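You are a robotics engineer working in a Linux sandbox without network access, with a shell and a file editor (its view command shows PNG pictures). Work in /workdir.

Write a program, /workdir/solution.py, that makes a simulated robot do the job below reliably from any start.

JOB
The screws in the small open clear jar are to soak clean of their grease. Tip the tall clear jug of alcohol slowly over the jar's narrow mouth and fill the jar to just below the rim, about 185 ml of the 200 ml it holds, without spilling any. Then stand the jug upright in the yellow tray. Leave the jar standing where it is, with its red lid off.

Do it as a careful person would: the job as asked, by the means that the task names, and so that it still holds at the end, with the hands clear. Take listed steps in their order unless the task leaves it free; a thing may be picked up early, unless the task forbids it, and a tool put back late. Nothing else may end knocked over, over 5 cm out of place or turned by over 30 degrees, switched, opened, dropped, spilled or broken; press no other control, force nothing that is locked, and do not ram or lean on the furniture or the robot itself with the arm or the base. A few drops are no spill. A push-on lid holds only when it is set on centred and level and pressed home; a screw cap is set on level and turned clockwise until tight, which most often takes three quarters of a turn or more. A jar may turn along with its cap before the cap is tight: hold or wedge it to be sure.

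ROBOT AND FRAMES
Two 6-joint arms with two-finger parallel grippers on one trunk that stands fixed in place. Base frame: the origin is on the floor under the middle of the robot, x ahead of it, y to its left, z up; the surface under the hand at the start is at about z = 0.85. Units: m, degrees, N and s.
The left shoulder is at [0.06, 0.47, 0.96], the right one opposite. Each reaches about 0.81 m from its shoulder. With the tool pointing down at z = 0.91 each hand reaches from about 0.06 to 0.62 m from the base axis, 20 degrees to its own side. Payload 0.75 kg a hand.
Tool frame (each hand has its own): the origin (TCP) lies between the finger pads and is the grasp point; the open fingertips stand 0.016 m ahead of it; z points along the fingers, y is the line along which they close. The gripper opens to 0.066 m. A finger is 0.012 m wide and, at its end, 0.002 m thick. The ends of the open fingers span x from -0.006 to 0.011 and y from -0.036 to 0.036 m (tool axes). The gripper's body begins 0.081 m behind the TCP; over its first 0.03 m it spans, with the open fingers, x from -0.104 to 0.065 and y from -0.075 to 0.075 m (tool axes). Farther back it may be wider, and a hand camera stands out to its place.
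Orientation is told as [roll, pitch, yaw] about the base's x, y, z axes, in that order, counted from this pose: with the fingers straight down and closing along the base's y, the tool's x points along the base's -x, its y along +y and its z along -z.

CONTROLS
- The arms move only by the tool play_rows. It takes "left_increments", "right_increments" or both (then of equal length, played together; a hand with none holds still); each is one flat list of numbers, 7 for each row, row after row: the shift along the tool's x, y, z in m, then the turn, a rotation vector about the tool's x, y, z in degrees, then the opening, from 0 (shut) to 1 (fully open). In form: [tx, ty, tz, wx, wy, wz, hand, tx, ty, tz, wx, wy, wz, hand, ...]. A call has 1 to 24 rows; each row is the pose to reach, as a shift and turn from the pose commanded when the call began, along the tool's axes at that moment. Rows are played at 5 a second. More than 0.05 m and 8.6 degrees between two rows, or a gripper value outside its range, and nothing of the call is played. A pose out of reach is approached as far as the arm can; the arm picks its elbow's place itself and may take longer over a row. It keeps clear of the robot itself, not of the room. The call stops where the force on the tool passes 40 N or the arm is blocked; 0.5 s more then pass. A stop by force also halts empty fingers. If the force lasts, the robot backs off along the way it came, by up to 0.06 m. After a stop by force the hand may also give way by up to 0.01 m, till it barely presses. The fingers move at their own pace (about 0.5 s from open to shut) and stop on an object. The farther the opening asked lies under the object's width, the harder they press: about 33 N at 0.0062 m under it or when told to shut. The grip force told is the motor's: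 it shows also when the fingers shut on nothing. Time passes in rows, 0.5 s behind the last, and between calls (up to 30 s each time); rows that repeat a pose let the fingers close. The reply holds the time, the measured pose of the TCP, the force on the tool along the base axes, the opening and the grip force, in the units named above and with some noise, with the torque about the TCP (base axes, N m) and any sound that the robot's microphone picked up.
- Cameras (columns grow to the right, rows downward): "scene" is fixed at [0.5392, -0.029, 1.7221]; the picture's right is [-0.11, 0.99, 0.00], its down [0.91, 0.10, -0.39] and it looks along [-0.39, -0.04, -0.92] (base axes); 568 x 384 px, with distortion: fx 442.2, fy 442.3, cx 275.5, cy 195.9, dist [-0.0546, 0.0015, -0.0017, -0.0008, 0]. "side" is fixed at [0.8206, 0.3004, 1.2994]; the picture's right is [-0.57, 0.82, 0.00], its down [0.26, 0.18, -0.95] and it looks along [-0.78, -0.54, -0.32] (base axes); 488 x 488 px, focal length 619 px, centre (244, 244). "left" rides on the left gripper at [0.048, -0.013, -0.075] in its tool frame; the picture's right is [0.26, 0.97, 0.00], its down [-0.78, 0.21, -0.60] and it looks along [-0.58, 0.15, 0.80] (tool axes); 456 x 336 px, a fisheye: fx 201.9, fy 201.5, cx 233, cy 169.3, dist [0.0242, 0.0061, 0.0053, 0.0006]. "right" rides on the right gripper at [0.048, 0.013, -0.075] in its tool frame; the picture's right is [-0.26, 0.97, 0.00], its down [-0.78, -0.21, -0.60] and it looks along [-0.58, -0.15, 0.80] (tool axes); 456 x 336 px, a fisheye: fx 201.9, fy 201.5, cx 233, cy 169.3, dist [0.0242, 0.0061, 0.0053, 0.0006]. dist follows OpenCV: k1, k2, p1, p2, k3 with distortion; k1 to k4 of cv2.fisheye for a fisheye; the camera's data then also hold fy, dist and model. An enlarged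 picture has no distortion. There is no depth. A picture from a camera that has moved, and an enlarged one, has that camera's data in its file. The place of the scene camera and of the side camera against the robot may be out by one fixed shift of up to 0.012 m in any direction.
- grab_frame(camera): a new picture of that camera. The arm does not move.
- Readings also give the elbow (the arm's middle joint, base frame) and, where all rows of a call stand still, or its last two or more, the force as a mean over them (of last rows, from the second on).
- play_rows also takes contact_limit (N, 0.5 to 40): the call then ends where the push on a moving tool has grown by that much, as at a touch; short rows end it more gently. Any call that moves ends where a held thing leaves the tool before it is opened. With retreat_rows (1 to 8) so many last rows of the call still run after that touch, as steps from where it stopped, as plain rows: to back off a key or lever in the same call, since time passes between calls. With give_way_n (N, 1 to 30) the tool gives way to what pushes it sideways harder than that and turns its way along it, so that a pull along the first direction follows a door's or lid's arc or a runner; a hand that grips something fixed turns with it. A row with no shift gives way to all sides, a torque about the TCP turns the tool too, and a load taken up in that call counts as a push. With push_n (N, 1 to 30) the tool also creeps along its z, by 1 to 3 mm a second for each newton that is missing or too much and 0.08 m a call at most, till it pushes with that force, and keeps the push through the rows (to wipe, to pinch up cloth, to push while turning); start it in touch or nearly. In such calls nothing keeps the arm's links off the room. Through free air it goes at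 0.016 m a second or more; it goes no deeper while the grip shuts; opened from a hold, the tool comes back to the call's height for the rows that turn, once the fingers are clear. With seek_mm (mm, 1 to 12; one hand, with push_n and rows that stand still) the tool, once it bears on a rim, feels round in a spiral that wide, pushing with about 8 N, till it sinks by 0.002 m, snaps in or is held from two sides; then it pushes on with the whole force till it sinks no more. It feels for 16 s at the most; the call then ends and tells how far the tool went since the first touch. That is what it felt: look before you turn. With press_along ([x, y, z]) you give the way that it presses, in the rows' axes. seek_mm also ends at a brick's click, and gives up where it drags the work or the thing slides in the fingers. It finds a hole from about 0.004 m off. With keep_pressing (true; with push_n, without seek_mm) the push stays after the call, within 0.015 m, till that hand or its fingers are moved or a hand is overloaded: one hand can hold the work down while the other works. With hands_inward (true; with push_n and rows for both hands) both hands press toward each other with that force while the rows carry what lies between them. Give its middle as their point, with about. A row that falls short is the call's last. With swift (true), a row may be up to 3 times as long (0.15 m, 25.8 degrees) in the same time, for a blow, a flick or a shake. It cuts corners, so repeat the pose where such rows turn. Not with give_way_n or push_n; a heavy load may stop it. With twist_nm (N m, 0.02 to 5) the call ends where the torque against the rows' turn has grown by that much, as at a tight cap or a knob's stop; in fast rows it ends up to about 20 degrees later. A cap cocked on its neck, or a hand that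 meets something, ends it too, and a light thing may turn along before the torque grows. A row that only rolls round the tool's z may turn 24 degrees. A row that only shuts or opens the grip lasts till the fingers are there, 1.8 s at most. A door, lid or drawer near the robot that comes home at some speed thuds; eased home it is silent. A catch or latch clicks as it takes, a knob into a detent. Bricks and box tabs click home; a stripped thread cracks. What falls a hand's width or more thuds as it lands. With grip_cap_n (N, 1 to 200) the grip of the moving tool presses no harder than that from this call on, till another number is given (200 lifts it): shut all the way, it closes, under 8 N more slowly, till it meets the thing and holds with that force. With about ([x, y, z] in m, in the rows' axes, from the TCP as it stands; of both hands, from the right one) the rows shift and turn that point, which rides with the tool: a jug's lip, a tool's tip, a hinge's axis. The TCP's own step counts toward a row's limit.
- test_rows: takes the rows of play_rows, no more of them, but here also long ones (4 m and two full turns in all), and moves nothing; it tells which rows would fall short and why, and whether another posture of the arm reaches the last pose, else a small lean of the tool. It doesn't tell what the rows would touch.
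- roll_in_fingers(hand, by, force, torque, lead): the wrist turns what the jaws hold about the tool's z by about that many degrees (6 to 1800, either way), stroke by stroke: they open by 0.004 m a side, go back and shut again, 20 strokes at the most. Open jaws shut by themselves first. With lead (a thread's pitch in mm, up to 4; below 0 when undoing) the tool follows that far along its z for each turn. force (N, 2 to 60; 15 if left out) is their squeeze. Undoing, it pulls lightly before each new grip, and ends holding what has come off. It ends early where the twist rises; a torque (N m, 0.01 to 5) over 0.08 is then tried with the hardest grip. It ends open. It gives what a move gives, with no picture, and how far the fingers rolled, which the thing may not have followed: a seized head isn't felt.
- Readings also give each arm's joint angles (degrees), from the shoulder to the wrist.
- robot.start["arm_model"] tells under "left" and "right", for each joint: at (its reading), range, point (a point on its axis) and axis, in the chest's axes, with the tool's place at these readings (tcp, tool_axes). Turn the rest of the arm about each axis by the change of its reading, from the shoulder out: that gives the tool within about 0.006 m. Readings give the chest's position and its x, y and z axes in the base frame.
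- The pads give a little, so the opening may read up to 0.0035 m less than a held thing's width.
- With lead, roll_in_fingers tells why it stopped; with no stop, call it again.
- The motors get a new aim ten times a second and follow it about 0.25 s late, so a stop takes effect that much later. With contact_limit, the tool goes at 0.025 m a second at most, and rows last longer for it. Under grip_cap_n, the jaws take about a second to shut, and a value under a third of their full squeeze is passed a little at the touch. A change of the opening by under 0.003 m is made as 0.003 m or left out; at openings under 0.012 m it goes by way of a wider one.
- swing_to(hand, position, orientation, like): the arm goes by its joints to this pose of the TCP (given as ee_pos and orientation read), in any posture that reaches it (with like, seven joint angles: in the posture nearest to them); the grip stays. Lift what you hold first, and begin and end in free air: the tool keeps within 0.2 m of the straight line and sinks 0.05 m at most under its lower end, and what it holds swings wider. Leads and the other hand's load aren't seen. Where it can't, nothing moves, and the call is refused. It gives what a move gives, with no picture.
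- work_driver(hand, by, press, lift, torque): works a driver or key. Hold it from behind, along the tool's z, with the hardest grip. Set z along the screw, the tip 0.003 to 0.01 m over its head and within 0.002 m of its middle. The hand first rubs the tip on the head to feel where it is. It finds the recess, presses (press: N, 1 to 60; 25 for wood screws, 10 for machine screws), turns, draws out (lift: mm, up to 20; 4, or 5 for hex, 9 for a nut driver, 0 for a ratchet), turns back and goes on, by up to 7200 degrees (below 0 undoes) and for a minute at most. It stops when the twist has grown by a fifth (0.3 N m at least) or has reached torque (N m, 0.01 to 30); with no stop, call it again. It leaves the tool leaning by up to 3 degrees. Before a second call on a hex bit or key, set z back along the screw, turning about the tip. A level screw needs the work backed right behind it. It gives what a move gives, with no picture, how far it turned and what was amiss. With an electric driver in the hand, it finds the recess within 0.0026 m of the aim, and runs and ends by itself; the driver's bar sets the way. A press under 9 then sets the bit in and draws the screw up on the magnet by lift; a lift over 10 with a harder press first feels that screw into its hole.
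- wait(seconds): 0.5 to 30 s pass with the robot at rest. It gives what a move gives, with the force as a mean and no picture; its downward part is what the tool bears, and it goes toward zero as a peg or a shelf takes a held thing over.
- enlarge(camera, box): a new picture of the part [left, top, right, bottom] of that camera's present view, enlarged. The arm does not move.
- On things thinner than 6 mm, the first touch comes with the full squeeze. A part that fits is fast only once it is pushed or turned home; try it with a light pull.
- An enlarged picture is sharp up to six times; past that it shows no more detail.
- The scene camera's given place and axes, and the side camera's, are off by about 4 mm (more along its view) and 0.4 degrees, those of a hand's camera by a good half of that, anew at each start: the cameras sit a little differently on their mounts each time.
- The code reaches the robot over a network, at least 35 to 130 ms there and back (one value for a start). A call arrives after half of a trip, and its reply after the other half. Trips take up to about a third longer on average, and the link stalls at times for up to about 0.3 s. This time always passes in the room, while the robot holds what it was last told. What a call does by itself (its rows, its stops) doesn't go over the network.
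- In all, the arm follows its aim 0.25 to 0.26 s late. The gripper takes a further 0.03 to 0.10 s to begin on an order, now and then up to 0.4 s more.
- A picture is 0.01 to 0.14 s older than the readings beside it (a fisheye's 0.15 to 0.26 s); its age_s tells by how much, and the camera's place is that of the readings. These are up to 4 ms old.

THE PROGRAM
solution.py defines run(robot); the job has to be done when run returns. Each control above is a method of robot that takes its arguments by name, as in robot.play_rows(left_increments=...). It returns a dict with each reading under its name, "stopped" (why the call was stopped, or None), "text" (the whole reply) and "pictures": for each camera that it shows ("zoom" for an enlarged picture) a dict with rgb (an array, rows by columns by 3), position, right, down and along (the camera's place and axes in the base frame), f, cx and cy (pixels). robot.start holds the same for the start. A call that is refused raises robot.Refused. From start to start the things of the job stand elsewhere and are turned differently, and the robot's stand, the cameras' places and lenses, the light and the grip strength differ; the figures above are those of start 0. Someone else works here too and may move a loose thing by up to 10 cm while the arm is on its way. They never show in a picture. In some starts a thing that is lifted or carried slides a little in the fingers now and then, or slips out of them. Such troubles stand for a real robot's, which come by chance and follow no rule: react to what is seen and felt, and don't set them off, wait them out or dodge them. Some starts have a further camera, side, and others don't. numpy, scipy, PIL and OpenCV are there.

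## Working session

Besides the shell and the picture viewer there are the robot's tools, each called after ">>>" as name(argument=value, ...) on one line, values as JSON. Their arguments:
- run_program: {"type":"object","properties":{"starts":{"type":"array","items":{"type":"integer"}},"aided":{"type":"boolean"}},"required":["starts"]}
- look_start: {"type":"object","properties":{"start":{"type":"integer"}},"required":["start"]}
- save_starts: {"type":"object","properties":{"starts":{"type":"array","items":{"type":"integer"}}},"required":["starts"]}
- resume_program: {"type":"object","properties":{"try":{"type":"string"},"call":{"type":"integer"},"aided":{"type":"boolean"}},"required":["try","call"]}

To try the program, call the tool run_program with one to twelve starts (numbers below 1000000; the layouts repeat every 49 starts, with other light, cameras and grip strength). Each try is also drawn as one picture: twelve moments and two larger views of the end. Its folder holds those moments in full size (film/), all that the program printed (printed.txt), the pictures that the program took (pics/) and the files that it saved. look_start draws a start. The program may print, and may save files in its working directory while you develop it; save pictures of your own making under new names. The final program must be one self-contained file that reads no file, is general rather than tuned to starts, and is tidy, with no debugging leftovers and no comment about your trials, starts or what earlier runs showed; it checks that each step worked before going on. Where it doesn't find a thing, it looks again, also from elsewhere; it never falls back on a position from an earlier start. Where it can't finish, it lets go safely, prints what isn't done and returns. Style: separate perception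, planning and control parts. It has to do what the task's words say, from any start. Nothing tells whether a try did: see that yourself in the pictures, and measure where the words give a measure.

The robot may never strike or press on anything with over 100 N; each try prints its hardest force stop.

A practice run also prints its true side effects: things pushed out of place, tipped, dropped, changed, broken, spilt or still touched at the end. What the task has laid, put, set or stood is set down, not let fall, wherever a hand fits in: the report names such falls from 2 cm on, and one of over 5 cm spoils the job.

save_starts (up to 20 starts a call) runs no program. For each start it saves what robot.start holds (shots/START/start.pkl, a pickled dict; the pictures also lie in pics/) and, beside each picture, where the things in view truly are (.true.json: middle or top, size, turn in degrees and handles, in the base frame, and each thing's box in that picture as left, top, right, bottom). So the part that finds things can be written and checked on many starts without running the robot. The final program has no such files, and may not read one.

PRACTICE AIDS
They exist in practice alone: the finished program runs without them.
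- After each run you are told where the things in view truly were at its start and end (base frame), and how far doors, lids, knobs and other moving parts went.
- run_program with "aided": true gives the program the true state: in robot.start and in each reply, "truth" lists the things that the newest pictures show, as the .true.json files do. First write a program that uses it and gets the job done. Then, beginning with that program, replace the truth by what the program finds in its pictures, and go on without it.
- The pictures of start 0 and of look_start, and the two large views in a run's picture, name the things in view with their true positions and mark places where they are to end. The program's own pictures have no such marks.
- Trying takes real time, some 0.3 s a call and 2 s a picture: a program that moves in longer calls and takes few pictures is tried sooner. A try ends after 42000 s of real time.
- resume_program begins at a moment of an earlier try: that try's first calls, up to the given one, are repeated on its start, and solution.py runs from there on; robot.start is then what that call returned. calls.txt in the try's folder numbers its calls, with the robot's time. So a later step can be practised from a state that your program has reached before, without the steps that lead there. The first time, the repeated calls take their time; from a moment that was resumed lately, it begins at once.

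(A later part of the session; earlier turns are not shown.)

```bash
cd /workdir; cat src/a_geometry.py src/b_fit.py
```

```text
"""Fill the screw jar with alcohol from the jug, then stand the jug in the yellow tray.

The jug is too wide for the gripper, so one hand pinches its wall at the rim and pours over the opposite side,
while the other hand's camera watches the lip and the level in the jar. Lengths are in metres, angles in degrees
unless noted, and poses are 4 x 4 matrices in the base frame.
"""
import time

import cv2
import numpy as np
from scipy.spatial.transform import Rotation

# ================================================================ the things

TABLE_Z = 0.85
JUG_HEIGHT, JUG_RIM_R, JUG_FOOT_R, JUG_WALL = 0.120, 0.042, 0.037, 0.002
JUG_TAPER = (JUG_RIM_R - JUG_FOOT_R) / JUG_HEIGHT
JAR_HEIGHT, JAR_BODY_R, JAR_NECK_R = 0.0825, 0.033, 0.025
RING_HEIGHT, RING_R = 0.067, 0.0265
RING_TO_MOUTH = JAR_HEIGHT - RING_HEIGHT
TRAY_HALF, TRAY_HEIGHT, TRAY_FLOOR = np.array([0.10, 0.07]), 0.030, 0.003

# ================================================================ geometry

UP = np.array([0.0, 0.0, 1.0])


def norm(v):
    return np.linalg.norm(v, axis=-1)


def dot(a, b):
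    return (a * b).sum(-1)


def unit(v):
    v = np.asarray(v, float)
    return v / (norm(v)[..., None] + 1e-12)


def heading(degrees):
    a = np.radians(degrees)
    return np.stack([np.cos(a), np.sin(a), np.zeros_like(a)], -1)


def azimuth(v):
    return np.degrees(np.arctan2(v[..., 1], v[..., 0]))


def wrapped(degrees):
    return (degrees + 180) % 360 - 180


def angle_between(a, b):
    return np.degrees(np.arccos(np.clip(dot(unit(a), unit(b)), -1, 1)))


def turn(axis, degrees):
    vectors = unit(axis) * np.radians(degrees)[..., None]
    return Rotation.from_rotvec(vectors.reshape(-1, 3)).as_matrix().reshape(vectors.shape + (3,))


def turn_onto(a, b):
    """The least rotation that takes direction a to direction b."""
    return turn(np.cross(a, b), angle_between(a, b))


def pose(R, p):
    p = np.asarray(p, float)
    T = np.zeros(np.broadcast_shapes(R.shape[:-2], p.shape[:-1]) + (4, 4))
    T[..., :3, :3], T[..., :3, 3], T[..., 3, 3] = R, p, 1
    return T


def standing(centre, axis=UP):
    return pose(turn_onto(UP, axis), centre)


def origin(T):
    return T[..., :3, 3]


def axis_of(T):
    return T[..., :3, 2]


def shifted(T, d):
    return pose(T[..., :3, :3], origin(T) + d)


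def inverse(T):
    return np.linalg.inv(T)


def apply(T, points):
    """One point or a list of points, carried by one pose or by many."""
    points = np.asarray(points, float)
    moved = np.atleast_2d(points) @ np.swapaxes(T[..., :3, :3], -1, -2) + origin(T)[..., None, :]
    return moved[..., 0, :] if points.ndim == 1 else moved


def blend(A, B, s):
    """Poses at the fractions s of the straight way from A to B."""
    s = np.asarray(s)[:, None]
    w = Rotation.from_matrix(A[:3, :3].T @ B[:3, :3]).as_rotvec()
    return pose(A[:3, :3] @ Rotation.from_rotvec(w * s).as_matrix(), (1 - s) * origin(A) + s * origin(B))


def eased(count):
    """Fractions of a way that starts and ends gently, one a step."""
    return 0.5 - 0.5 * np.cos(np.pi * np.arange(1, count + 1) / count)


def separation(A, B):
    """Distance and angle between poses."""
    cosine = ((A[..., :3, :3] * B[..., :3, :3]).sum((-1, -2)) - 1) / 2
    return norm(origin(A) - origin(B)), np.degrees(np.arccos(np.clip(cosine, -1, 1)))


def spokes(axis, count, first=(1.0, 0.1, 0.0)):
    """Unit vectors evenly spaced round an axis."""
    a = unit(first - dot(first, axis) * axis)
    t = np.linspace(0, 2 * np.pi, count, endpoint=False)[:, None]
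    return np.cos(t) * a + np.sin(t) * np.cross(axis, a)


def mesh(*ranges):
    """All combinations of values from several ranges, one a row."""
    return np.stack(np.meshgrid(*ranges, indexing="ij"), -1).reshape(-1, len(ranges))


def cylinder_points(levels, count=12):
    """Points on circles round the z axis, given as (height, radius)."""
    return np.concatenate([z * UP + r * spokes(UP, count) for z, r in levels])


JUG_POINTS = cylinder_points([(0, JUG_RIM_R), (-JUG_HEIGHT, JUG_FOOT_R)], 16)
JAR_POINTS = cylinder_points([(RING_TO_MOUTH, JAR_NECK_R), (0, 0.028), (-0.017, JAR_BODY_R), (-0.04, JAR_BODY_R),
                              (-RING_HEIGHT, JAR_BODY_R)])


# ================================================================ perception: pictures and outline fits

class View:
    """One picture with its camera model."""

    def __init__(self, picture):
        self.rgb = np.asarray(picture["rgb"], np.float32)
        self.height, self.width = self.rgb.shape[:2]
        self.position = np.asarray(picture["position"], float)
        self.axes = unit(np.array([picture["right"], picture["down"], picture["along"]], float))
        self.f = np.array([picture["f"], picture.get("fy") or picture["f"]], float)
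        self.centre = np.array([picture["cx"], picture["cy"]], float)
        self.dist = picture.get("dist")
        self.fisheye = picture.get("model") == "fisheye"

    def project(self, points):
        c = (np.asarray(points, float) - self.position) @ self.axes.T
        xy, z = c[..., :2], c[..., 2:]
        if self.fisheye:
            r = norm(xy)[..., None] + 1e-12
            a = np.arctan2(r, z)
            k, a2 = self.dist, a * a
            xy = xy / r * a * (1 + a2 * (k[0] + a2 * (k[1] + a2 * (k[2] + a2 * k[3]))))
        else:
            xy = xy / np.maximum(z, 1e-4)
            if self.dist is not None:
                k1, k2, p1, p2, k3 = self.dist
                x, y = np.moveaxis(np.clip(xy, -1.5, 1.5), -1, 0)
                r2 = x * x + y * y
                g = 1 + r2 * (k1 + r2 * (k2 + r2 * k3))
                xy = np.stack([x * g + 2 * p1 * x * y + p2 * (r2 + 2 * x * x),
                               y * g + p1 * (r2 + 2 * y * y) + 2 * p2 * x * y], -1)
        return xy * self.f + self.centre

    def pose(self):
        return pose(Rotation.from_matrix(self.axes.T).as_matrix(), self.position)

    def doubt(self):
        """How far off a thing's distance and lean (radians) may seem: more so from a hand than from a fixed place."""
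        return (0.02, 0.08) if self.fisheye else (0.0, 0.005)

    def at_height(self, point, z):
        """Where the line of sight through a point meets a height."""
        return self.position + (point - self.position) * (z - self.position[2]) / (point[2] - self.position[2])

    def pixels_per_metre(self, point):
        return float(self.f[0] / norm(point - self.position))

    def inside(self, uv, margin=1.0):
        return ((uv > margin) & (uv < np.array([self.width, self.height]) - margin)).all(-1)

    def box_around(self, point, reach):
        """The square of pixels that covers this much to each side of a point, kept inside the picture."""
        half = int(np.clip(reach * self.pixels_per_metre(point), 16, self.height // 2 - 1))
        u, v = np.clip(self.project(point), half, np.array([self.width, self.height]) - half).astype(int)
        return [int(u - half), int(v - half), int(u + half), int(v + half)]

    def channels(self, blur):
        return np.moveaxis(cv2.GaussianBlur(self.rgb, (0, 0), blur), -1, 0)

    def redness(self):
        r, g, b = self.channels(0.6)
        return np.clip((r - g - np.maximum(g - b, 0)) / (r + g + b + 30), 0, 1)

    def tints(self):
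        """How yellow and how blue each pixel is, whatever its brightness."""
        r, g, b = self.channels(0.8) + 8
        return np.dstack([(2 * g - r - b) / (r + g + b), np.log(b / r)])

    def lit(self):
        """1 where the picture shows something other than the black robot or the lens's dark border."""
        brightest = cv2.GaussianBlur(self.rgb.max(-1), (0, 0), 1.0)
        return (brightest > 0.3 * np.percentile(brightest[::4, ::4], 85)).astype(np.float32)


def sample(image, uv):
    """Image values at continuous pixel positions of any shape; zero outside."""
    flat = np.clip(uv.reshape(-1, 2) - 0.5, -9, 9999).astype(np.float32)
    count, width = len(flat), 1024
    flat = np.concatenate([flat, np.zeros((-count % width, 2), np.float32)]).reshape(-1, width, 2)
    values = cv2.remap(image, flat, None, cv2.INTER_LINEAR)
    return values.reshape((-1,) + image.shape[2:])[:count].reshape(uv.shape[:-1] + image.shape[2:])


def trace(view, points, tangents):
    """Pixel positions and unit normals of a space curve."""
    uv = view.project(points)
    t = unit(view.project(points + 1e-4 * tangents) - uv)
    return uv, np.stack([t[..., 1], -t[..., 0]], -1)


def fit_outline(view, guess, curves, evidence, widths, doubt):
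    """Pulls a thing's outline onto the picture; returns its pose and the evidence at each point of the outline.

    curves(pose) gives points and tangents, evidence(uv, normals) a number from 0 to 1 for each place. widths are
    the capture ranges in pixels, coarse to fine; doubt is that about the guess's place, lean and spin (radians).
    """
    def beside(uv, normals, offsets):
        return evidence(uv[:, None] + normals[:, None] * offsets[:, None], normals[:, None])

    x, T = np.zeros(6), guess
    prior = 1 / np.repeat(doubt, [3, 2, 1]) ** 2
    for width in np.repeat(widths, 4):
        points, tangents = curves(T)
        uv, normals = trace(view, points, tangents)
        offsets = np.linspace(-2.5, 2.5, 21) * width
        pull = beside(uv, normals, offsets) ** 2 * np.exp(-0.5 * (offsets / width) ** 2)
        miss = (pull * offsets).sum(1) / (pull.sum(1) + 1e-9)
        weight = pull.max(1) / (0.5 * width + 0.5) ** 2
        slope = dot(view.project(points[:, None] + 1e-4 * np.eye(3)) - uv[:, None], normals[:, None]) / 1e-4
        J = np.hstack([slope, np.cross(points - origin(T), slope)])
        x += np.linalg.solve(J.T * weight @ J + np.diag(prior), 1.3 * J.T @ (weight * miss) - prior * x)
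        T = pose(cv2.Rodrigues(x[3:])[0] @ guess[:3, :3], origin(guess) + x[:3])
    return T, beside(*trace(view, *curves(T)), np.array([-0.7, 0, 0.7]) * widths[-1]).max(1)


def placed_scores(view, placed, tangents, evidence):
    """The mean evidence for each of many placings of one curve."""
    return np.concatenate([evidence(*trace(view, part, tangents)).mean(1)
                           for part in np.array_split(placed, 1 + len(placed) // 2000)])


def distinct_best(scores, places, count, apart):
    """Indices of the highest scores whose places lie apart."""
    scores, found = scores.ravel().copy(), []
    for _ in range(count):
        found.append(int(scores.argmax()))
        scores[norm(places - places[found[-1]]) <= apart] = -np.inf
    return found


def sight_grid(view, point, across, along, step):
    """Shifts of a point, finely spaced across the line of sight and coarsely along it."""
    sight = unit(point - view.position)
    s = np.arange(-int(across / step), int(across / step) + 1) * step
    grid = mesh(s, s, np.arange(-int(along / step / 4), int(along / step / 4) + 1) * step * 4)
    return grid[norm(grid[:, :2]) <= across] @ np.array([*spokes(sight, 4, view.axes[0])[:2], sight])


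# ================================================================ perception: the jar, by the red ring on its neck

def ring_curve(ring):
    s = spokes(axis_of(ring), 72)
    return origin(ring) + RING_R * s, np.cross(axis_of(ring), s)


def ring_evidence(view, scale, blur=0.0):
    """By how much a thin line is redder than both its sides."""
    red = cv2.GaussianBlur(view.redness(), (0, 0), max(blur, 0.1))
    half = max(0.0035 * scale, 2.0) + blur

    def evidence(uv, normals):
        sides = np.maximum(sample(red, uv + half * normals), sample(red, uv - half * normals))
        return np.tanh(np.maximum(sample(red, uv) - sides, 0) / 0.08)
    return evidence


def fit_ring(view, guess, across=0.0, along=0.0, lean=0.003):
    """The ring's pose near a guess, and the share of the ring that is seen."""
    if across:
        step = max(0.002, across / 22)
        scale = view.pixels_per_metre(origin(guess))
        points, tangents = ring_curve(guess)
        shifts = sight_grid(view, origin(guess), across, along, step)
        scores = placed_scores(view, points[::2] + shifts[:, None], tangents[::2],
                               ring_evidence(view, scale, 0.4 * step * scale))
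        guess = shifted(guess, shifts[scores.argmax()])
    scale = view.pixels_per_metre(origin(guess))
    widths = np.maximum(np.array([0.003, 0.002, 0.0015]) * scale, 1.0)
    ring, seen = fit_outline(view, guess, ring_curve, ring_evidence(view, scale), widths,
                             (max(along, 0.01), lean, lean))
    return ring, float((seen > 0.4).mean())


# ================================================================ perception: the jug, by its outline

def jug_curves(view, jug):
    """The jug's rim (both edges, or its silhouette from the side), its two sides and the near edge of its foot.

    Each curve runs so that its normal in the picture points away from the jug's wall.
    """
    eye, centre, axis = view.position, origin(jug), axis_of(jug)
    above = (eye - centre) @ axis
    out = unit(eye - centre - above * axis)
    side = np.cross(axis, out)
    graze = np.arccos(np.clip((JUG_RIM_R + above * JUG_TAPER) / ((eye - centre) @ out + 1e-9), -1, 0.98))
    if view.fisheye or above > 0.45 * norm(eye - centre):
        s = spokes(axis, 48, out)
        points = [centre + JUG_RIM_R * s, centre + (JUG_RIM_R - JUG_WALL) * s]
        tangents = [np.cross(s, axis), np.cross(axis, s)]
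    else:
        a = np.linspace(-1.1, 1.1, 32)[:, None]
        s = np.sin(a) * side - np.copysign(np.cos(a), above) * out
        points, tangents = [centre + JUG_RIM_R * s], [np.cross(s, axis) * np.copysign(1, above)]
    depth = np.linspace(0.04, 0.96, 18)[:, None] * JUG_HEIGHT
    for sign in (1, -1):
        n = np.cos(graze) * out + sign * np.sin(graze) * side
        points.append(centre - depth * axis + (JUG_RIM_R - depth * JUG_TAPER) * n)
        tangents.append(np.tile(-sign * (axis + JUG_TAPER * n), (len(depth), 1)))
    a = np.linspace(-0.85, 0.85, 16)[:, None] * graze
    n = np.cos(a) * out + np.sin(a) * side
    points.append(centre - (JUG_HEIGHT - 0.001) * axis + JUG_FOOT_R * n)
    tangents.append(np.cross(n, axis))
    return np.concatenate(points), np.concatenate(tangents)


def jug_evidence(view, blur=0.7):
    """Colour steps across a curve, where the side towards the jug's wall is not the black robot."""
    image = np.log(cv2.GaussianBlur(view.rgb, (0, 0), blur) + 20)
    tint = image - 0.6 * image.mean(-1, keepdims=True)
    lit = view.lit()

    def step(uv, way):
        return norm(sample(tint, uv + blur * way) - sample(tint, uv - blur * way))

    def evidence(uv, normals):
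        edge = np.maximum(step(uv, normals) - step(uv, normals[..., ::-1] * [1, -1]), 0)
        return edge / (edge + 0.04) * sample(lit, uv - 1.5 * normals) * view.inside(uv, 2)
    return evidence


def refine_jug(view, guesses, doubt=(0.006, 0.08, 0.08)):
    """The best of the fits from several guesses, and the share of the outline that it finds."""
    evidence = jug_evidence(view)
    widths = np.maximum(np.array([0.002, 0.001, 0.0005]) * view.pixels_per_metre(origin(guesses[0])), 0.8)
    fits = [fit_outline(view, guess, lambda T: jug_curves(view, T), evidence, widths, doubt)
            for guess in guesses]
    jug, seen = max(fits, key=lambda fit: fit[1].mean())
    return jug, float(seen.mean())


def fit_jug(view, guess, across=0.01, along=0.01, lean=0.1):
    """The jug's pose (origin in the middle of its rim) within some distance of a guess, and the fit's quality."""
    step = max(0.0015, across / 16)
    coarse = jug_evidence(view, max(0.7, 0.5 * step * view.pixels_per_metre(origin(guess))))
    points, tangents = jug_curves(view, guess)
    shifts = sight_grid(view, origin(guess), across, along, step)
    scores = placed_scores(view, points[::2] + shifts[:, None], tangents[::2], coarse)
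    return refine_jug(view, shifted(guess, shifts[distinct_best(scores, shifts, 4, 0.005)]),
                      (max(along, 0.01), lean, lean))


def search_held_jug(view, jug, pinch):
    """The held jug after it may have turned about the pinch or slid along its own axis."""
    angles = np.linspace(-9, 9, 7)
    moves = mesh(angles, angles, angles[::2], np.arange(0, 37, 4.0))
    turns = Rotation.from_rotvec(moves[:, :3] @ jug[:3, :3].T, degrees=True).as_matrix()
    changes = pose(turns, pinch - turns @ pinch - turns @ axis_of(jug) * moves[:, 3:] / 1000)
    points, tangents = jug_curves(view, jug)
    scores = placed_scores(view, apply(changes, points[::2]), tangents[::2], jug_evidence(view, 2.0))
    return refine_jug(view, [jug, *(changes[distinct_best(scores, moves, 5, 6.1)] @ jug)])
```

```bash
cd /workdir; cat src/c_bench.py src/d_liquid.py src/e_kinematics.py
```

```text
# ================================================================ perception: the bench as a whole

CELL = 0.0025
BENCH_X, BENCH_Y = np.arange(0.12, 0.72, CELL), np.arange(-0.62, 0.62, CELL)
BENCH_SHAPE = (len(BENCH_X), len(BENCH_Y))
BENCH_CELLS = mesh(BENCH_X, BENCH_Y, [0.0])


def from_above(view, image, z):
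    """An image laid out on the level plane at height z over the bench."""
    return sample(image, view.project(BENCH_CELLS + z * UP).reshape(BENCH_SHAPE + (2,)))


def disc(radius, hole=-1.0):
    s = np.arange(-round(radius / CELL), round(radius / CELL) + 1) * CELL
    r = np.hypot(*np.meshgrid(s, s))
    return ((r <= radius) & (r >= hole)).astype(np.float32)


def mean_under(image, kernel):
    return cv2.filter2D(image, -1, kernel / np.abs(kernel).sum(), borderType=cv2.BORDER_CONSTANT)


def best_cells(scores, z, count):
    return BENCH_CELLS[distinct_best(scores, BENCH_CELLS, count, 0.05)] + z * UP


def tints_against_wood(view):
    """The picture's tints, less those of the bench top, which is what most of the bench shows."""
    tints = view.tints()
    top = (from_above(view, view.lit(), TABLE_Z) > 0.99) & (BENCH_X[:, None] > 0.27)
    return tints - np.median(from_above(view, tints, TABLE_Z)[top], 0) if top.any() else tints


def jar_candidates(view):
    """Places where the picture shows something like a thin red ring at the jar's height."""
    z = TABLE_Z + RING_HEIGHT
    thin = cv2.morphologyEx(from_above(view, view.redness(), z), cv2.MORPH_TOPHAT, np.uint8(disc(0.006)))
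    return best_cells(mean_under(np.tanh(thin / 0.06), disc(RING_R + 0.002, RING_R - 0.002)), z, 3)


def jug_candidates(view):
    """Places of the jug's rim where the picture shows a light grey patch as wide as its liquid."""
    yellow, blue = np.moveaxis(tints_against_wood(view), -1, 0)
    brightness = view.rgb.mean(-1)
    light = np.clip(4 * brightness / np.percentile(brightness, 75) - 1.8, 0, 1)
    grey = np.exp(-((blue - 0.8) / 0.45) ** 2 - (yellow / 0.12) ** 2) * light
    return best_cells(mean_under(from_above(view, np.float32(grey), TABLE_Z + 0.045), disc(0.034)),
                      TABLE_Z + JUG_HEIGHT, 5)


def tray_curves(eye, tray):
    """The tray's four sides: at the rim, or at the foot where a side faces the eye. Normals point outwards."""
    points, tangents = [], []
    for out in heading(np.arange(0.0, 360, 90)):
        along = np.cross(out, UP)
        reach, length = np.abs(out[:2]) @ TRAY_HALF, np.abs(along[:2]) @ TRAY_HALF - 0.015
        facing = apply(inverse(tray), eye) @ out > reach + 0.02
        middle = (reach - 0.003) * out - TRAY_HEIGHT * UP if facing else reach * out
        points.append(middle + np.linspace(-length, length, 20)[:, None] * along)
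        tangents.append(np.tile(along, (20, 1)))
    return apply(tray, np.concatenate(points)), np.concatenate(tangents) @ tray[:3, :3].T


def yellowness(view):
    """1 where the picture is as yellow as the tray, -1 where it is not, 0 where the robot is in the way."""
    return np.float32(np.tanh((tints_against_wood(view)[..., 0] - 0.07) / 0.04)) * view.lit()


def find_tray(view):
    """The tray's pose (origin in the middle of its rim), and the share of its outline that is seen."""
    yellow, z = yellowness(view), TABLE_Z + TRAY_HEIGHT
    layout = np.ascontiguousarray(from_above(view, yellow, z - 0.005)[::2, ::2])
    cells = BENCH_CELLS.reshape(BENCH_SHAPE + (3,))[::2, ::2] + z * UP
    s = np.arange(-28, 29) * 2 * CELL
    lit, fits = view.lit(), []

    def evidence(uv, normals):
        inner, outer = uv - 1.5 * normals, uv + 1.5 * normals
        step = np.maximum(sample(yellow, inner), 0) - np.maximum(sample(yellow, outer), 0)
        return np.clip(step, 0, 1) * (0.3 + 0.7 * sample(lit, outer)) * view.inside(uv, 3)

    for yaw in np.arange(0.0, 180, 6):
        beyond = (np.abs(mesh(s, s, [0.0]) @ turn(UP, yaw))[:, :2] - TRAY_HALF).max(1).reshape(len(s), len(s))
        scores = mean_under(layout, np.float32(2.0 * (beyond < 0) - 1.0 * (beyond < 0.015)))
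        centre = cells.reshape(-1, 3)[scores.argmax()]
        widths = np.maximum(np.array([0.006, 0.003, 0.002]) * view.pixels_per_metre(centre), 1.0)
        fits.append(fit_outline(view, pose(turn(UP, yaw), centre), lambda T: tray_curves(view.position, T), evidence,
                                widths, (0.004, 0.01, 0.05)))
    tray, seen = max(fits, key=lambda fit: fit[1].mean())
    return tray, float((seen > 0.25).mean())


def newly_yellow(before, now):
    """The area of the bench that has turned yellow between two pictures of a fixed camera."""
    old, new = (np.uint8(from_above(view, yellowness(view), TABLE_Z + 0.02) > 0.5) for view in (before, now))
    return float((new > cv2.dilate(old, np.uint8(disc(0.008)))).sum() * CELL ** 2)


class Clutter:
    """How far each place on the bench lies from anything but bare bench top, the jug and the jar aside."""

    def __init__(self, view, jug, jar):
        yellow, blue = np.moveaxis(tints_against_wood(view), -1, 0)
        bare = np.float32((np.abs(yellow) < 0.075) & (np.abs(blue) < 0.5)) * view.lit()
        for outline in (apply(standing(jug), 1.1 * JUG_POINTS), apply(standing(jar), 1.1 * JAR_POINTS)):
            cv2.fillConvexPoly(bare, cv2.convexHull(np.int32(view.project(outline))), 1.0)
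        bare = cv2.medianBlur(np.uint8(from_above(view, bare, TABLE_Z + 0.01) > 0.5), 7)
        self.distance = cv2.distanceTransform(np.pad(bare, 1), cv2.DIST_L2, 5)[1:-1, 1:-1] * CELL

    def room(self, points):
        cells = (points[..., :2] - [BENCH_X[0], BENCH_Y[0]]) / CELL + 0.5
        return sample(self.distance, cells[..., ::-1])


# ================================================================ perception: the liquid

JUG_DEPTH = 0.116
JUG_ML_PER_M3 = 1.06e6


def jug_bore(depth):
    """The jug's inner radius at a depth below its rim."""
    return JUG_RIM_R - JUG_WALL - JUG_TAPER * depth


def jug_volume(depth):
    """Millilitres in the upright jug when the surface lies at this depth below the rim."""
    a, b = jug_bore(depth), jug_bore(JUG_DEPTH)
    return JUG_ML_PER_M3 * np.pi * (JUG_DEPTH - depth) * (a * a + a * b + b * b) / 3


def jug_holds(tilt):
    """Millilitres that the jug holds below its lip at a tilt."""
    depth = (np.arange(100) + 0.5) / 100 * JUG_DEPTH
    r = jug_bore(depth)
    a = np.clip((jug_bore(0) - depth / np.tan(np.radians(np.asarray(tilt))[..., None])) / r, -1, 1)
    return JUG_ML_PER_M3 * JUG_DEPTH * (r * r * (np.arccos(a) - a * np.sqrt(1 - a * a))).mean(-1)


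TILTS = np.arange(87.0, 20.0, -1.0)
HELD_AT_TILTS = jug_holds(TILTS)


def tilt_holding(volume):
    """The tilt at which this much liquid just reaches the lip."""
    return float(np.interp(volume, HELD_AT_TILTS, TILTS))


def jug_surface(view, jug):
    """The depth of the liquid's surface below the standing jug's rim, and how clearly its edge shows."""
    depths = np.arange(0.025, 0.108, 0.0005)
    image = np.log(view.channels(0.8)[0] + 20)
    s = spokes(axis_of(jug), 90)
    points = origin(jug) - depths[:, None, None] * axis_of(jug) + jug_bore(depths)[:, None, None] * s
    uv, normals = trace(view, points, np.cross(s, axis_of(jug)))
    darker_inside = sample(image, uv + 1.2 * normals) - sample(image, uv - 1.2 * normals)
    scores = (np.tanh(darker_inside / 0.06) * sample(view.lit(), uv)).mean(1)
    return float(depths[scores.argmax()]), float(scores.max())



JAR_ML = 200.0
LEVEL_STEP = 0.0005
LEVELS = np.arange(0.004 - RING_HEIGHT, RING_TO_MOUTH + 1e-6, LEVEL_STEP)


def jar_bore(level):
    """The jar's inner radius at a height above its ring."""
    return np.interp(level, [-0.018, -0.002], [JAR_BODY_R - 0.002, JAR_NECK_R - 0.002])


JAR_VOLUMES = JAR_ML * np.cumsum(jar_bore(LEVELS) ** 2) / np.sum(jar_bore(LEVELS) ** 2)


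def unrest(views):
    """From 0 to 1, how much each pixel changes over pictures taken one after another from the same place."""
    frames = np.array([np.log(cv2.GaussianBlur(view.rgb, (0, 0), 1.2) + 20) for view in views])
    frames -= np.median(frames - frames[0], axis=(1, 2), keepdims=True)
    spread = norm(frames.std(0))
    slope = norm(norm(np.stack(np.gradient(frames.mean(0), axis=(0, 1)), -1)))
    change = (spread / (3 * np.median(spread) + 0.3 * slope)) ** 2
    return np.float32(change / (1 + change))


def jar_content(views, ring, expected, doubt):
    """Millilitres in the jar, and how clearly that shows, from quick pictures taken just after pouring.

    The liquid is as clear as the jar, but its surface still ripples while all else stands still.
    """
    view, up = views[0], axis_of(ring)
    moving, clear = unrest(views), np.float32(view.redness() < 0.25)
    away = unit(np.cross(up, np.cross(origin(ring) - view.position, up)))
    heights = LEVELS[0] + np.arange(-16, len(LEVELS) + 16) * LEVEL_STEP
    window, scores = np.linspace(1, 0.2, 16), 0
    for side in (1, -1):
        wall = side * jar_bore(heights)[:, None, None] * (turn(up, np.linspace(-70, 70, 57)) @ away)
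        uv = view.project(origin(ring) + heights[:, None, None] * up + wall)
        weights = sample(clear, uv)
        sums = [(sample(moving, uv) * weights).mean(1), weights.mean(1) + 1e-3]
        below, above = (np.divide(*(np.convolve(s, kernel, "valid") for s in sums))
                        for kernel in (np.append(np.zeros(17), window), np.append(window[::-1], np.zeros(17))))
        scores = scores + side * (below - above) / 2
    scores = cv2.GaussianBlur(scores, (0, 0), 2.5).ravel()
    best = (scores - 0.01 * ((JAR_VOLUMES - expected) / doubt) ** 2).argmax()
    return float(JAR_VOLUMES[best]), float(scores[best])

# ================================================================ planning: the arms

ROWS_PER_SECOND, ROWS_PER_CALL = 5, 24
PARK_JOINTS = np.radians([0, -20, 90, 0, 110, 0])
PLAN_EASE = 10.0
MACHINES_X = 0.71

# Balls (x, y, z, radius) in the tool frame that together enclose a hand, and the radius of a forearm.
HAND_BALLS = np.array([[0, 0.025, -0.005, 0.022], [0, -0.025, -0.005, 0.022], [0, 0.04, -0.05, 0.035],
                       [0, -0.04, -0.05, 0.035], [0, 0.045, -0.105, 0.04], [0, -0.045, -0.105, 0.04],
                       [0.055, 0, -0.085, 0.025], [-0.06, 0, -0.11, 0.035], [-0.11, 0, -0.125, 0.05],
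                       [0, 0, -0.16, 0.05]])
FOREARM_R = 0.05
ARM_RADII = np.append(HAND_BALLS[:, 3], [FOREARM_R] * 4)


class Linkage:
    """Closed-form kinematics of one arm, for one pose or many.

    The joints, in radians, are waist, shoulder, elbow, forearm roll, wrist bend and wrist twist.
    """

    def __init__(self, start, name):
        model = start["arm_model"][name]
        points = np.array(model["point"])
        self.name, self.side = name, 1 if name == "left" else -1
        self.shoulder = np.array(start["chest position"]) + points[1]
        self.upper, self.fore = norm(points[3] - points[1]), norm(points[5] - points[3])
        self.hand = norm(np.array(model["tcp"]) - points[5])
        self.camera = np.array([0.048, -0.013 * self.side, -0.075])

    def wrist(self, T):
        return origin(T) - self.hand * axis_of(T)

    def waist(self, T):
        return azimuth(self.wrist(T) - self.shoulder)

    @staticmethod
    def limbs(waist, shoulder, elbow):
        """The directions of the upper arm, the forearm and the elbow's axis."""
        out = heading(np.degrees(waist))
        upper, fore = (np.sin(a)[..., None] * out + np.cos(a)[..., None] * UP for a in (shoulder, shoulder + elbow))
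        return upper, fore, np.cross(UP, out)

    def joints(self, T):
        d = self.wrist(T) - self.shoulder
        waist = np.arctan2(d[..., 1], d[..., 0])
        elbow = np.arccos(np.clip((dot(d, d) - self.upper ** 2 - self.fore ** 2) / (2 * self.upper * self.fore), -1, 1))
        shoulder = np.arccos(unit(d)[..., 2]) - np.arctan2(self.fore * np.sin(elbow),
                                                           self.upper + self.fore * np.cos(elbow))
        _, fore, across = self.limbs(waist, shoulder, elbow)
        y, z = T[..., :3, 1], axis_of(T)
        hinge = unit(np.cross(fore, z))
        return np.stack([waist, shoulder, elbow, np.arctan2(dot(np.cross(across, hinge), fore), dot(across, hinge)),
                         np.arccos(np.clip(dot(fore, z), -1, 1)),
                         np.arctan2(dot(np.cross(hinge, y), z), dot(hinge, y))], -1)

    def tool(self, q):
        upper, fore, across = self.limbs(q[..., 0], q[..., 1], q[..., 2])
        roll, bend, twist = q[..., 3:4], q[..., 4:5], q[..., 5:6]
        hinge = np.cos(roll) * across + np.sin(roll) * np.cross(fore, across)
        z = np.cos(bend) * fore + np.sin(bend) * np.cross(hinge, fore)
        y = np.cos(twist) * hinge + np.sin(twist) * np.cross(z, hinge)
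        return pose(np.stack([np.cross(y, z), y, z], -1),
                    self.shoulder + self.upper * upper + self.fore * fore + self.hand * z)

    def balls(self, T):
        """The centres of the balls that enclose hand and forearm; their radii are ARM_RADII."""
        q = self.joints(T)
        fore = self.limbs(q[..., 0], q[..., 1], q[..., 2])[1]
        back = np.linspace(0, 0.8, 4)[:, None] * self.fore
        return np.concatenate([apply(T, HAND_BALLS[:, :3]), self.wrist(T)[..., None, :] - back * fore[..., None, :]], -2)

    def ease(self, T):
        """How far a pose stays inside the arm's reach and short of the machines, in degrees or units of 2 mm."""
        waist, shoulder, elbow, roll, bend, twist = np.moveaxis(np.degrees(self.joints(T)), -1, 0)
        slack = self.upper + self.fore - 0.005 - norm(self.wrist(T) - self.shoulder)
        front = (apply(T, HAND_BALLS[:, :3])[..., 0] + HAND_BALLS[:, 3]).max(-1)
        return np.min([500 * slack, 500 * (MACHINES_X + 0.02 - front), 150 - elbow, 2 * (69 - shoulder), shoulder + 50,
                       124 - bend, bend - 8, 160 - abs(roll), 165 - abs(twist), 130 - abs(waist)], 0)

    def by_joints(self, A, B, count=40):
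        """The way from one pose to another with all joints moving evenly."""
        return self.tool(np.linspace(self.joints(A), self.joints(B), count))

    def drawn_back(self, T, degrees):
        """A pose raised by swinging the wrist up about the shoulder, which needs no more reach."""
        d = self.wrist(T) - self.shoulder
        return shifted(T, turn(np.cross(d, UP), degrees) @ d - d)


def ball_gap(a, radii_a, b, radii_b):
    """The least gap between two sets of balls."""
    return (norm(a[..., :, None, :] - b[..., None, :, :]) - radii_a[:, None] - radii_b).min((-1, -2))
```

```bash
cd /workdir; cat src/f_plan.py
```

```text
# ================================================================ planning: holding and carrying the jug

YAWS = np.arange(-180.0, 180.0, 10.0)
FINGERS_CLEAR = 0.026
JUG_HULL = np.vstack([cylinder_points([(-0.5 * JUG_HEIGHT, JUG_RIM_R), (-JUG_HEIGHT, JUG_FOOT_R)]), -JUG_HEIGHT * UP])
JUG_BALLS, JUG_BALL_RADII = np.outer([-0.02, -0.06, -0.10], UP), np.full(3, 0.045)


def jug_pose(lip, yaw, tilt, up=UP):
    """The jug with its lip at a point, tipped by tilt towards the direction yaw. Its x axis points at the lip."""
    R = turn_onto(UP, up) @ turn(UP, yaw) @ turn([0, 1, 0], tilt)
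    return pose(R, lip - JUG_RIM_R * R[..., :, 0])


def lip_of(jug, up):
    """The lowest point of the tipped jug's rim."""
    return origin(jug) + JUG_RIM_R * unit(dot(axis_of(jug), up) * axis_of(jug) - up)


def facing(ring, jug):
    """The ring's pose, turned about its axis till x points the way the jug is tipped."""
    up = axis_of(ring)
    aside = unit(np.cross(up, axis_of(jug)))
    return pose(np.column_stack([np.cross(aside, up), aside, up]), origin(ring))


def lip_state(ring, jug):
    """How far the lip lies ahead of, beside and above the ring's centre, and the jug's tilt."""
    up = axis_of(ring)
    return np.append(apply(inverse(facing(ring, jug)), lip_of(jug, up)), angle_between(up, axis_of(jug)))


def ring_for(state, jug, up):
    """The ring's pose that puts the jug into a lip state, with its axis as near to up as that allows."""
    up = turn(np.cross(axis_of(jug), up), state[3]) @ axis_of(jug)
    ring = facing(standing(np.zeros(3), up), jug)
    return shifted(ring, lip_of(jug, up) - apply(ring, state[:3]))


def jar_gap(jug, jar):
    """The gap between the jug and the jar whose ring is centred at jar."""
    p = apply(inverse(jug), JAR_POINTS + jar)
    beside = norm(p[..., :2]) - JUG_RIM_R - JUG_TAPER * p[..., 2]
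    beyond = np.maximum(p[..., 2], -JUG_HEIGHT - p[..., 2])
    outside = np.hypot(np.maximum(beside, 0), np.maximum(beyond, 0))
    return (outside + np.minimum(np.maximum(beside, beyond), 0)).min(-1)


class Grip:
    """How an arm holds the jug: held is the jug's pose in the tool frame, up is the vertical as that arm reads it."""

    def __init__(self, links, held, up=UP):
        self.links, self.held, self.up = links, held, up

    @classmethod
    def pinch(cls, links, lean, surface=0.054, up=UP):
        """A pinch on the wall as deep as it stays dry, with the jug on the side that the hand's camera sees best.

        Leaning the fingers along the wall gains reach, but holds less steadily.
        """
        depth = float(np.clip(surface - 0.020, 0.018, 0.034 - 0.0003 * lean))
        x, y = links.side * np.array([0, 1.0, 0]), links.side * np.array([1.0, 0, 0])
        R = turn([0, 1, 0], -np.degrees(JUG_TAPER)) @ np.column_stack([x, y, -UP]) @ turn([0, 1, 0], -lean)
        radius = JUG_RIM_R - JUG_WALL / 2 - JUG_TAPER * depth
        pads = 0.004 + 0.4 * depth * np.tan(np.radians(lean))
        return cls(links, inverse(pose(R, [-radius, 0, -depth] - pads * x)), up)

    def depth(self):
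        """How far below the rim the fingers hold."""
        return float(-origin(inverse(self.held))[2])

    def tool(self, jug):
        return jug @ inverse(self.held)

    def balls(self, jug):
        """Centres and radii of balls that enclose the arm and the jug."""
        return (np.concatenate([self.links.balls(self.tool(jug)), apply(jug, JUG_BALLS)], -2),
                np.append(ARM_RADII, JUG_BALL_RADII))

    def stand(self, places):
        """For each place of its rim's centre, the standing jug's pose that this grip reaches best, and the ease."""
        places = np.atleast_2d(places)
        jugs = pose(turn_onto(UP, self.up) @ turn(UP, YAWS), places[:, None])
        tools = self.tool(jugs)
        ease = np.minimum(self.links.ease(tools), self.links.ease(shifted(tools, (self.depth() + FINGERS_CLEAR) * UP)))
        best = (np.minimum(ease, 25) - np.abs(self.links.joints(tools)[..., 5])).argmax(1)
        return jugs[np.arange(len(places)), best], ease[np.arange(len(places)), best]

    def stance(self, jug):
        """The wrist's place with the jug's yaw, tilt and roll."""
        angles = Rotation.from_matrix(turn_onto(self.up, UP) @ jug[:3, :3]).as_euler("ZYX", degrees=True)
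        return np.append(self.links.wrist(self.tool(jug)), angles)

    def jug_at(self, stances):
        R = Rotation.from_euler("ZYX", stances[..., 3:].reshape(-1, 3), degrees=True).as_matrix()
        R = turn_onto(UP, self.up) @ R.reshape(stances.shape[:-1] + (3, 3)) @ self.held[:3, :3].T
        return pose(R, stances[..., :3] + self.links.hand * R[..., :, 2]) @ self.held


def reaching_pinch(links, lean, surface, jug):
    """The pinch on a standing jug with the least lean, from a given one on, that is within reach; or None."""
    for more in (0, 4, 8, 12):
        grip = Grip.pinch(links, lean + more, surface)
        if links.ease(shifted(grip.tool(jug), np.outer([0, grip.depth() + FINGERS_CLEAR], UP))).min() > 2:
            return grip
    return None


def plan_carry(grip, start, goal, jar, headroom, other_arm):
    """Tool poses that take the held jug between two poses clear of the bench, the jar and the other arm, or None.

    headroom(jugs) tells how much lower the jug could safely be. The way is a cubic curve, improved by random trials,
    that keeps the jug as low and as upright as it can: that is where a slip does least harm.
    """
    a, b = grip.stance(start), grip.stance(goal)
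    twists = np.degrees([grip.links.joints(grip.tool(jug))[5] for jug in (start, goal)])
    expected = wrapped(grip.links.waist(grip.tool(goal)) - grip.links.waist(grip.tool(start))) - twists[1] + twists[0]
    b[3] = a[3] + expected + wrapped(b[3] - a[3] - expected)

    def along(inner, samples):
        s = np.linspace(0, 1, samples)[:, None]
        return grip.jug_at((1 - s) ** 3 * a + 3 * s * (1 - s) * (np.hstack([1 - s, s]) @ inner) + s ** 3 * b)

    def short_of(values, wanted, slack):
        """By how much each way falls below what is wanted, or below what its ends allow."""
        return np.maximum(min(wanted, values[0, 0] - slack, values[0, -1] - slack) - values.min(1), 0)

    random, count, best = np.random.default_rng(0), 160, np.linspace(a, b, 4)[1:3]
    for spread in (1.0, 1.0, 0.5, 0.3, 0.15):
        sizes = np.linspace(0, spread, count)[:, None, None] * np.append([0.16] * 3, 0.7 * np.abs(b - a)[3:])
        inner = best + random.uniform(-1, 1, (count, 2, 6)) * sizes
        inner[..., 3:] = np.clip(inner[..., 3:], np.minimum(a, b)[3:], np.maximum(a, b)[3:])
        jugs = along(inner, 25)
        faults = (short_of(grip.links.ease(grip.tool(jugs)), 4, 0.5) / 500 + short_of(headroom(jugs), 0.0, 0.001) +
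                  short_of(jar_gap(jugs, jar), 0.03, 0.002) +
                  short_of(ball_gap(*grip.balls(jugs), other_arm, ARM_RADII), 0.03, 0.005))
        feet = apply(jugs, -JUG_HEIGHT * UP)
        harm = feet[:, 1:, 2] - TABLE_Z + 0.001 * angle_between(axis_of(jugs[:, 1:]), grip.up)
        steps = np.diff(feet, axis=1)
        cost = (norm(steps) * (1 + 25 * harm)).sum(1) + 2 * norm(np.diff(steps, axis=1)).sum(1) + 100 * faults
        best, fault = inner[cost.argmin()], faults[cost.argmin()]
    return grip.tool(along(best, 80)) if fault < 0.003 else None


# ================================================================ planning: the pour

STAGE_TILT, LAST_TILT = 28.0, 82.0
STAGE_FOOT_Z = TABLE_Z + JAR_HEIGHT + 0.022
WALL_CLEARANCE = 0.003
AIM_AFTER_BRIM, AIM_AHEAD = [3.0, 17.0], [0.002, -0.002]
ONSET_RATE, TIP_RATE = 8.0, 4.0
CUT_OFF = eased(4)
CUT_OFF_TILT, CUT_OFF_RISE = 11.0, 0.004
FLOW_PER_SQUARE_DEGREE, CLING_TILT = 1.2, 1.8


def pouring_pose(ring, yaw, tilt, brim, raised=0.0):
    """The jug at a tilt over the jar, its wall just clear of the jar's rim.

    brim is the tilt at which the liquid first reaches the lip. The first thin flow clings to the wall and runs
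    back along it, a full flow leaps forward, so the lip starts beyond the mouth's middle and then draws back.
    """
    up, tilt = axis_of(ring), np.asarray(tilt, float)
    ahead = np.interp(tilt - brim, AIM_AFTER_BRIM, AIM_AHEAD)
    slope = np.radians(90 - tilt) - JUG_TAPER
    height = RING_TO_MOUTH + (JAR_NECK_R + ahead) * np.tan(slope) + WALL_CLEARANCE / np.cos(slope) + raised
    lip = origin(ring) + ahead[..., None] * (heading(yaw) @ turn_onto(UP, up).T) + height[..., None] * up
    return jug_pose(lip, yaw, tilt, up)


def portion_tilts(start, brim, peak):
    """The jug's tilt in each row of one portion, up to the peak and back.

    A mere trickle breaks up into spray, so the flow is started and cut off promptly and kept steady in between.
    """
    flowing = np.clip(brim + 4, start, peak)
    times = np.cumsum([0, (flowing - start) / ONSET_RATE, (peak - flowing) / TIP_RATE])
    rows = int(np.clip(round(times[-1] * ROWS_PER_SECOND), 2, ROWS_PER_CALL - len(CUT_OFF)))
    return np.append(np.interp(np.linspace(0, times[-1], rows + 1)[1:], times, [start, flowing, peak]),
                     peak - CUT_OFF_TILT * CUT_OFF)


def poured(volume, start, tilts):
    """Millilitres that leave the jug along rows of tilts: its lip is a weir, with the head given by the tilt."""
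    left, steps = volume, 4
    for tilt in np.interp(np.arange(0.5, steps * len(tilts)) / steps, np.arange(len(tilts) + 1), [start, *tilts]):
        head = max(tilt - tilt_holding(left), CLING_TILT)
        left -= FLOW_PER_SQUARE_DEGREE * (head ** 2 - CLING_TILT ** 2) / (steps * ROWS_PER_SECOND)
    return volume - left


def plan_portion(ring, yaw, volume, start, wanted):
    """The jug's pose in each row of a portion, and the millilitres that this should pour."""
    brim = tilt_holding(volume)
    low, high = max(start, brim), LAST_TILT + 2
    for _ in range(12):
        peak = (low + high) / 2
        tilts = portion_tilts(start, brim, peak)
        low, high = (peak, high) if poured(volume, start, tilts) < wanted else (low, peak)
    back = np.append(np.zeros(len(tilts) - len(CUT_OFF)), CUT_OFF)
    return pouring_pose(ring, yaw, tilts, brim - CUT_OFF_TILT * back, CUT_OFF_RISE * back), poured(volume, start, tilts)


def approach_pose(ring, yaw, brim):
    """The jug over the jar, not yet pouring, with room for what is not yet known precisely."""
    return pouring_pose(ring, yaw, brim - 9, brim, 0.022)


def stage_pose(grip, jar, yaw):
    """Where the slightly tipped jug waits: above the jar's height and as near to the jar as the arm reaches."""
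    lip = jar - 0.03 * heading(yaw)
    lip[2] = STAGE_FOOT_Z + JUG_HEIGHT * np.cos(np.radians(STAGE_TILT))
    inwards = heading(azimuth(grip.links.shoulder - jar))
    jugs = jug_pose(lip + np.arange(0, 0.2, 0.01)[:, None] * inwards, yaw, STAGE_TILT, grip.up)
    return jugs[(grip.links.ease(grip.tool(jugs)) >= PLAN_EASE).argmax()]


def watching_poses(links, jar, yaw):
    """Tool poses, each with a cost, from which the other hand sees the jar's neck and the jug from the side.

    The hand is upside down, so that its camera lies low, and looks through the gap between its open fingers.
    """
    bearing, distance, pitch = mesh([-130, -115, -100, -85, -70, -55, 55, 70, 85, 100, 115, 130],
                                    [0.23, 0.27, 0.31, 0.35, 0.39], [10, 18, 26]).T
    back = np.cos(np.radians(16)) * heading(yaw + bearing) + np.sin(np.radians(16)) * UP
    eyes = jar + 0.015 * UP + distance[:, None] * back
    sight = unit(jar + 0.015 * UP - 0.03 * heading(yaw) - eyes) @ turn(UP, -8 * links.side).T
    y = unit(np.cross(UP, sight))
    z = (turn(y, pitch) @ sight[:, :, None])[..., 0]
    R = np.stack([np.cross(y, z), y, z], -1)
    cost = 0.4 * ((np.abs(bearing) - 90) / 30) ** 2 + 4 * (distance - 0.23) + 0.015 * (pitch - 10)
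    return pose(R, eyes - R @ links.camera), cost


def plan_watch(links, grip, jugs, jar, yaw):
    """The best pose for the watching hand while the jug goes through these poses, with its cost; or None."""
    poses, cost = watching_poses(links, jar, yaw)
    balls, radii = grip.balls(jugs)
    eyes = apply(poses, links.camera)
    sight = np.linspace(jar + 0.01 * UP, eyes, 12, axis=1)
    hand = len(HAND_BALLS)
    usable = ((links.ease(poses) >= PLAN_EASE) &
              (ball_gap(links.balls(poses)[:, None], ARM_RADII, balls, radii).min(1) > 0.035) &
              (ball_gap(sight[:, None], np.zeros(12), balls[:, :hand], radii[:hand]).min(1) > 0.005))
    for i in sorted(np.flatnonzero(usable), key=lambda i: cost[i]):
        way = links.balls(links.by_joints(links.tool(PARK_JOINTS), poses[i], 14))
        if ball_gap(way, ARM_RADII, balls[0], radii).min() > 0.03 and (way[..., 2] - ARM_RADII).min() > TABLE_Z + 0.09:
            return poses[i], cost[i]
    return None


class PourPlan:
    def __init__(self, cost, yaw, stage, watch):
        self.cost, self.yaw, self.stage, self.watch = cost, yaw, stage, watch


def plan_pour(grip, watcher, jar, brim, room, least_ease=PLAN_EASE, failed_yaws=()):
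    """The best direction in which to pour with this grip, or None. room(points) tells how free the bench is."""
    ring = standing(jar, grip.up)
    tilts = np.linspace(brim - 3, LAST_TILT, 8)
    options = []
    for yaw in YAWS:
        jugs = np.concatenate([[approach_pose(ring, yaw, brim)], pouring_pose(ring, yaw, tilts, brim)])
        tools = grip.tool(jugs)
        ease = grip.links.ease(tools).min()
        if ease >= least_ease:
            wrist_rate = np.degrees(np.abs(np.diff(grip.links.joints(tools[1:]), axis=0)).max()) / (tilts[1] - tilts[0])
            crowded = max(0.035 - room(apply(jugs[1], [JUG_FOOT_R, 0, -JUG_HEIGHT])), 0) / 0.035
            failures = sum(abs(wrapped(yaw - failed)) < 15 for failed in failed_yaws)
            cost = 0.04 * max(22 - ease, 0) + 0.5 * max(wrist_rate - 1.3, 0) + 1.2 * crowded + 2 * failures
            options.append((cost, yaw, jugs))
    best = None
    for cost, yaw, jugs in sorted(options, key=lambda option: option[0]):
        if best is None or cost < best.cost:
            stage = stage_pose(grip, jar, yaw)
            watch = plan_watch(watcher, grip, np.concatenate([[stage], jugs[::2]]), jar, yaw)
            if watch and (best is None or cost + watch[1] < best.cost):
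                best = PourPlan(cost + watch[1], yaw, stage, watch[0])
    return best


# ================================================================ planning: which hand does what

LEAN_COSTS = {0: 0.0, 10: 0.25, 20: 0.8, 30: 1.8, 38: 3.5}
RELAY_COST, FAILURE_COST = 1.3, 0.7
LOW_LIFT, HIGH_LIFT = 0.022, 0.052


class Bench:
    """Where things stand: the centres of the jug's rim and the jar's ring, the tray's pose and the clutter."""

    def __init__(self, jug, jar, tray, clutter, overview):
        self.jug, self.jar, self.tray, self.clutter, self.overview = jug, jar, tray, clutter, overview

    def in_tray(self, place, margin):
        """Whether the jug, standing at a place, keeps this far from the tray's sides."""
        return bool((np.abs(apply(inverse(self.tray), place)[:2]) < TRAY_HALF - JUG_FOOT_R - margin).all())

    def headroom(self, jugs):
        """How much lower the carried jug could be: it may pass low over bare bench top, higher over the rest."""
        points = apply(jugs, JUG_HULL)
        beside_tray = (np.abs((points - origin(self.tray)) @ self.tray[:3, :2]) - TRAY_HALF).max(-1)
        lift = np.interp(np.minimum(self.clutter.room(points), beside_tray), [0.012, 0.03], [HIGH_LIFT, LOW_LIFT])
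        return (points[..., 2] - TABLE_Z - lift).min(-1)

    def free_spots(self):
        """Places (of the jug's rim) on bare bench top where the jug may be stood for a while, each with a cost."""
        spots = mesh(np.arange(0.32, 0.58, 0.015), np.arange(-0.45, 0.46, 0.015), [TABLE_Z + JUG_HEIGHT])
        room = np.minimum(self.clutter.room(spots), norm((spots - self.jar)[:, :2]) - JAR_BODY_R - 0.015)
        free = room > JUG_FOOT_R + 0.016
        return spots[free], 30 * np.maximum(0.072 - room[free], 0)


def tray_spots(tray):
    """Places (of the jug's rim) for the jug standing in the tray, each with a cost."""
    shifts = mesh(np.linspace(-0.04, 0.04, 9), [-0.01, 0, 0.01], [JUG_HEIGHT + TRAY_FLOOR - TRAY_HEIGHT])
    return apply(tray, shifts), 4 * np.abs(shifts[:, 0]) + 30 * np.abs(shifts[:, 1])


def best_stand(grip, spots, costs, least_ease=PLAN_EASE):
    """The jug's pose at the cheapest spot that the grip reaches, or None."""
    if not len(spots):
        return None
    jugs, ease = grip.stand(spots)
    costs = np.where(ease >= least_ease, costs + 0.02 * np.maximum(20 - ease, 0), np.inf)
    return jugs[costs.argmin()] if np.isfinite(costs.min()) else None


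class Leg:
    """One trip of the jug in one hand: whether it pours on the way, and whether it ends in the tray.

    If it does not, spot_costs tells how good each of the bench's free spots is for the legs that follow.
    """

    def __init__(self, cost, name, lean, pours, to_tray, spot_costs):
        self.cost, self.name, self.lean = cost, name, lean
        self.pours, self.to_tray, self.spot_costs = pours, to_tray, spot_costs


def plan_leg(linkages, bench, brim, filled, failed):
    """The first leg of the cheapest way to finish the job, handing the jug over on the bench if need be; or None.

    failed lists the hands, each with its lean, whose legs went wrong before.
    """
    spots, spot_costs = bench.free_spots()
    places = np.vstack([bench.jug, spots])
    spot_costs = np.append(np.inf, spot_costs + RELAY_COST)
    in_tray, tray_costs = tray_spots(bench.tray)
    choices, reach, placing, pouring = [], [], [], []
    for links, other in (linkages, linkages[::-1]):
        for lean, lean_cost in LEAN_COSTS.items():
            grip = Grip.pinch(links, lean)
            choices.append((links.name, lean))
            reach.append(np.where(grip.stand(places)[1] >= PLAN_EASE, 0.0, np.inf))
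            placing.append(np.where(grip.stand(in_tray)[1] >= PLAN_EASE, tray_costs, np.inf).min())
            plan = None if filled else plan_pour(grip, other, bench.jar, brim, bench.clutter.room)
            pouring.append(plan.cost + 0.6 * lean_cost if plan else np.inf)
    reach, placing, pouring = np.array(reach), np.array(placing), np.array(pouring)
    taking = reach + 0.4 * np.array([LEAN_COSTS[lean] for _, lean in choices])[:, None]
    taking += FAILURE_COST * np.array([failed.count(choice) for choice in choices])[:, None]

    to_finish = spot_costs + (taking + placing[:, None]).min(0)
    ending = np.minimum(placing, (reach + to_finish).min(1))
    to_pour = spot_costs + (taking + (pouring + ending)[:, None]).min(0)
    legs = []
    for i, choice in enumerate(choices):
        to_tray = placing[i] <= ending[i]
        legs.append(Leg(taking[i, 0] + ending[i] + (0 if filled else pouring[i]), *choice, not filled, to_tray,
                        to_finish[1:]))
        if not filled:
            legs.append(Leg(taking[i, 0] + (reach[i] + to_pour).min(), *choice, False, False, to_pour[1:]))
    best = min(legs, key=lambda leg: leg.cost)
    return best if np.isfinite(best.cost) else None
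```

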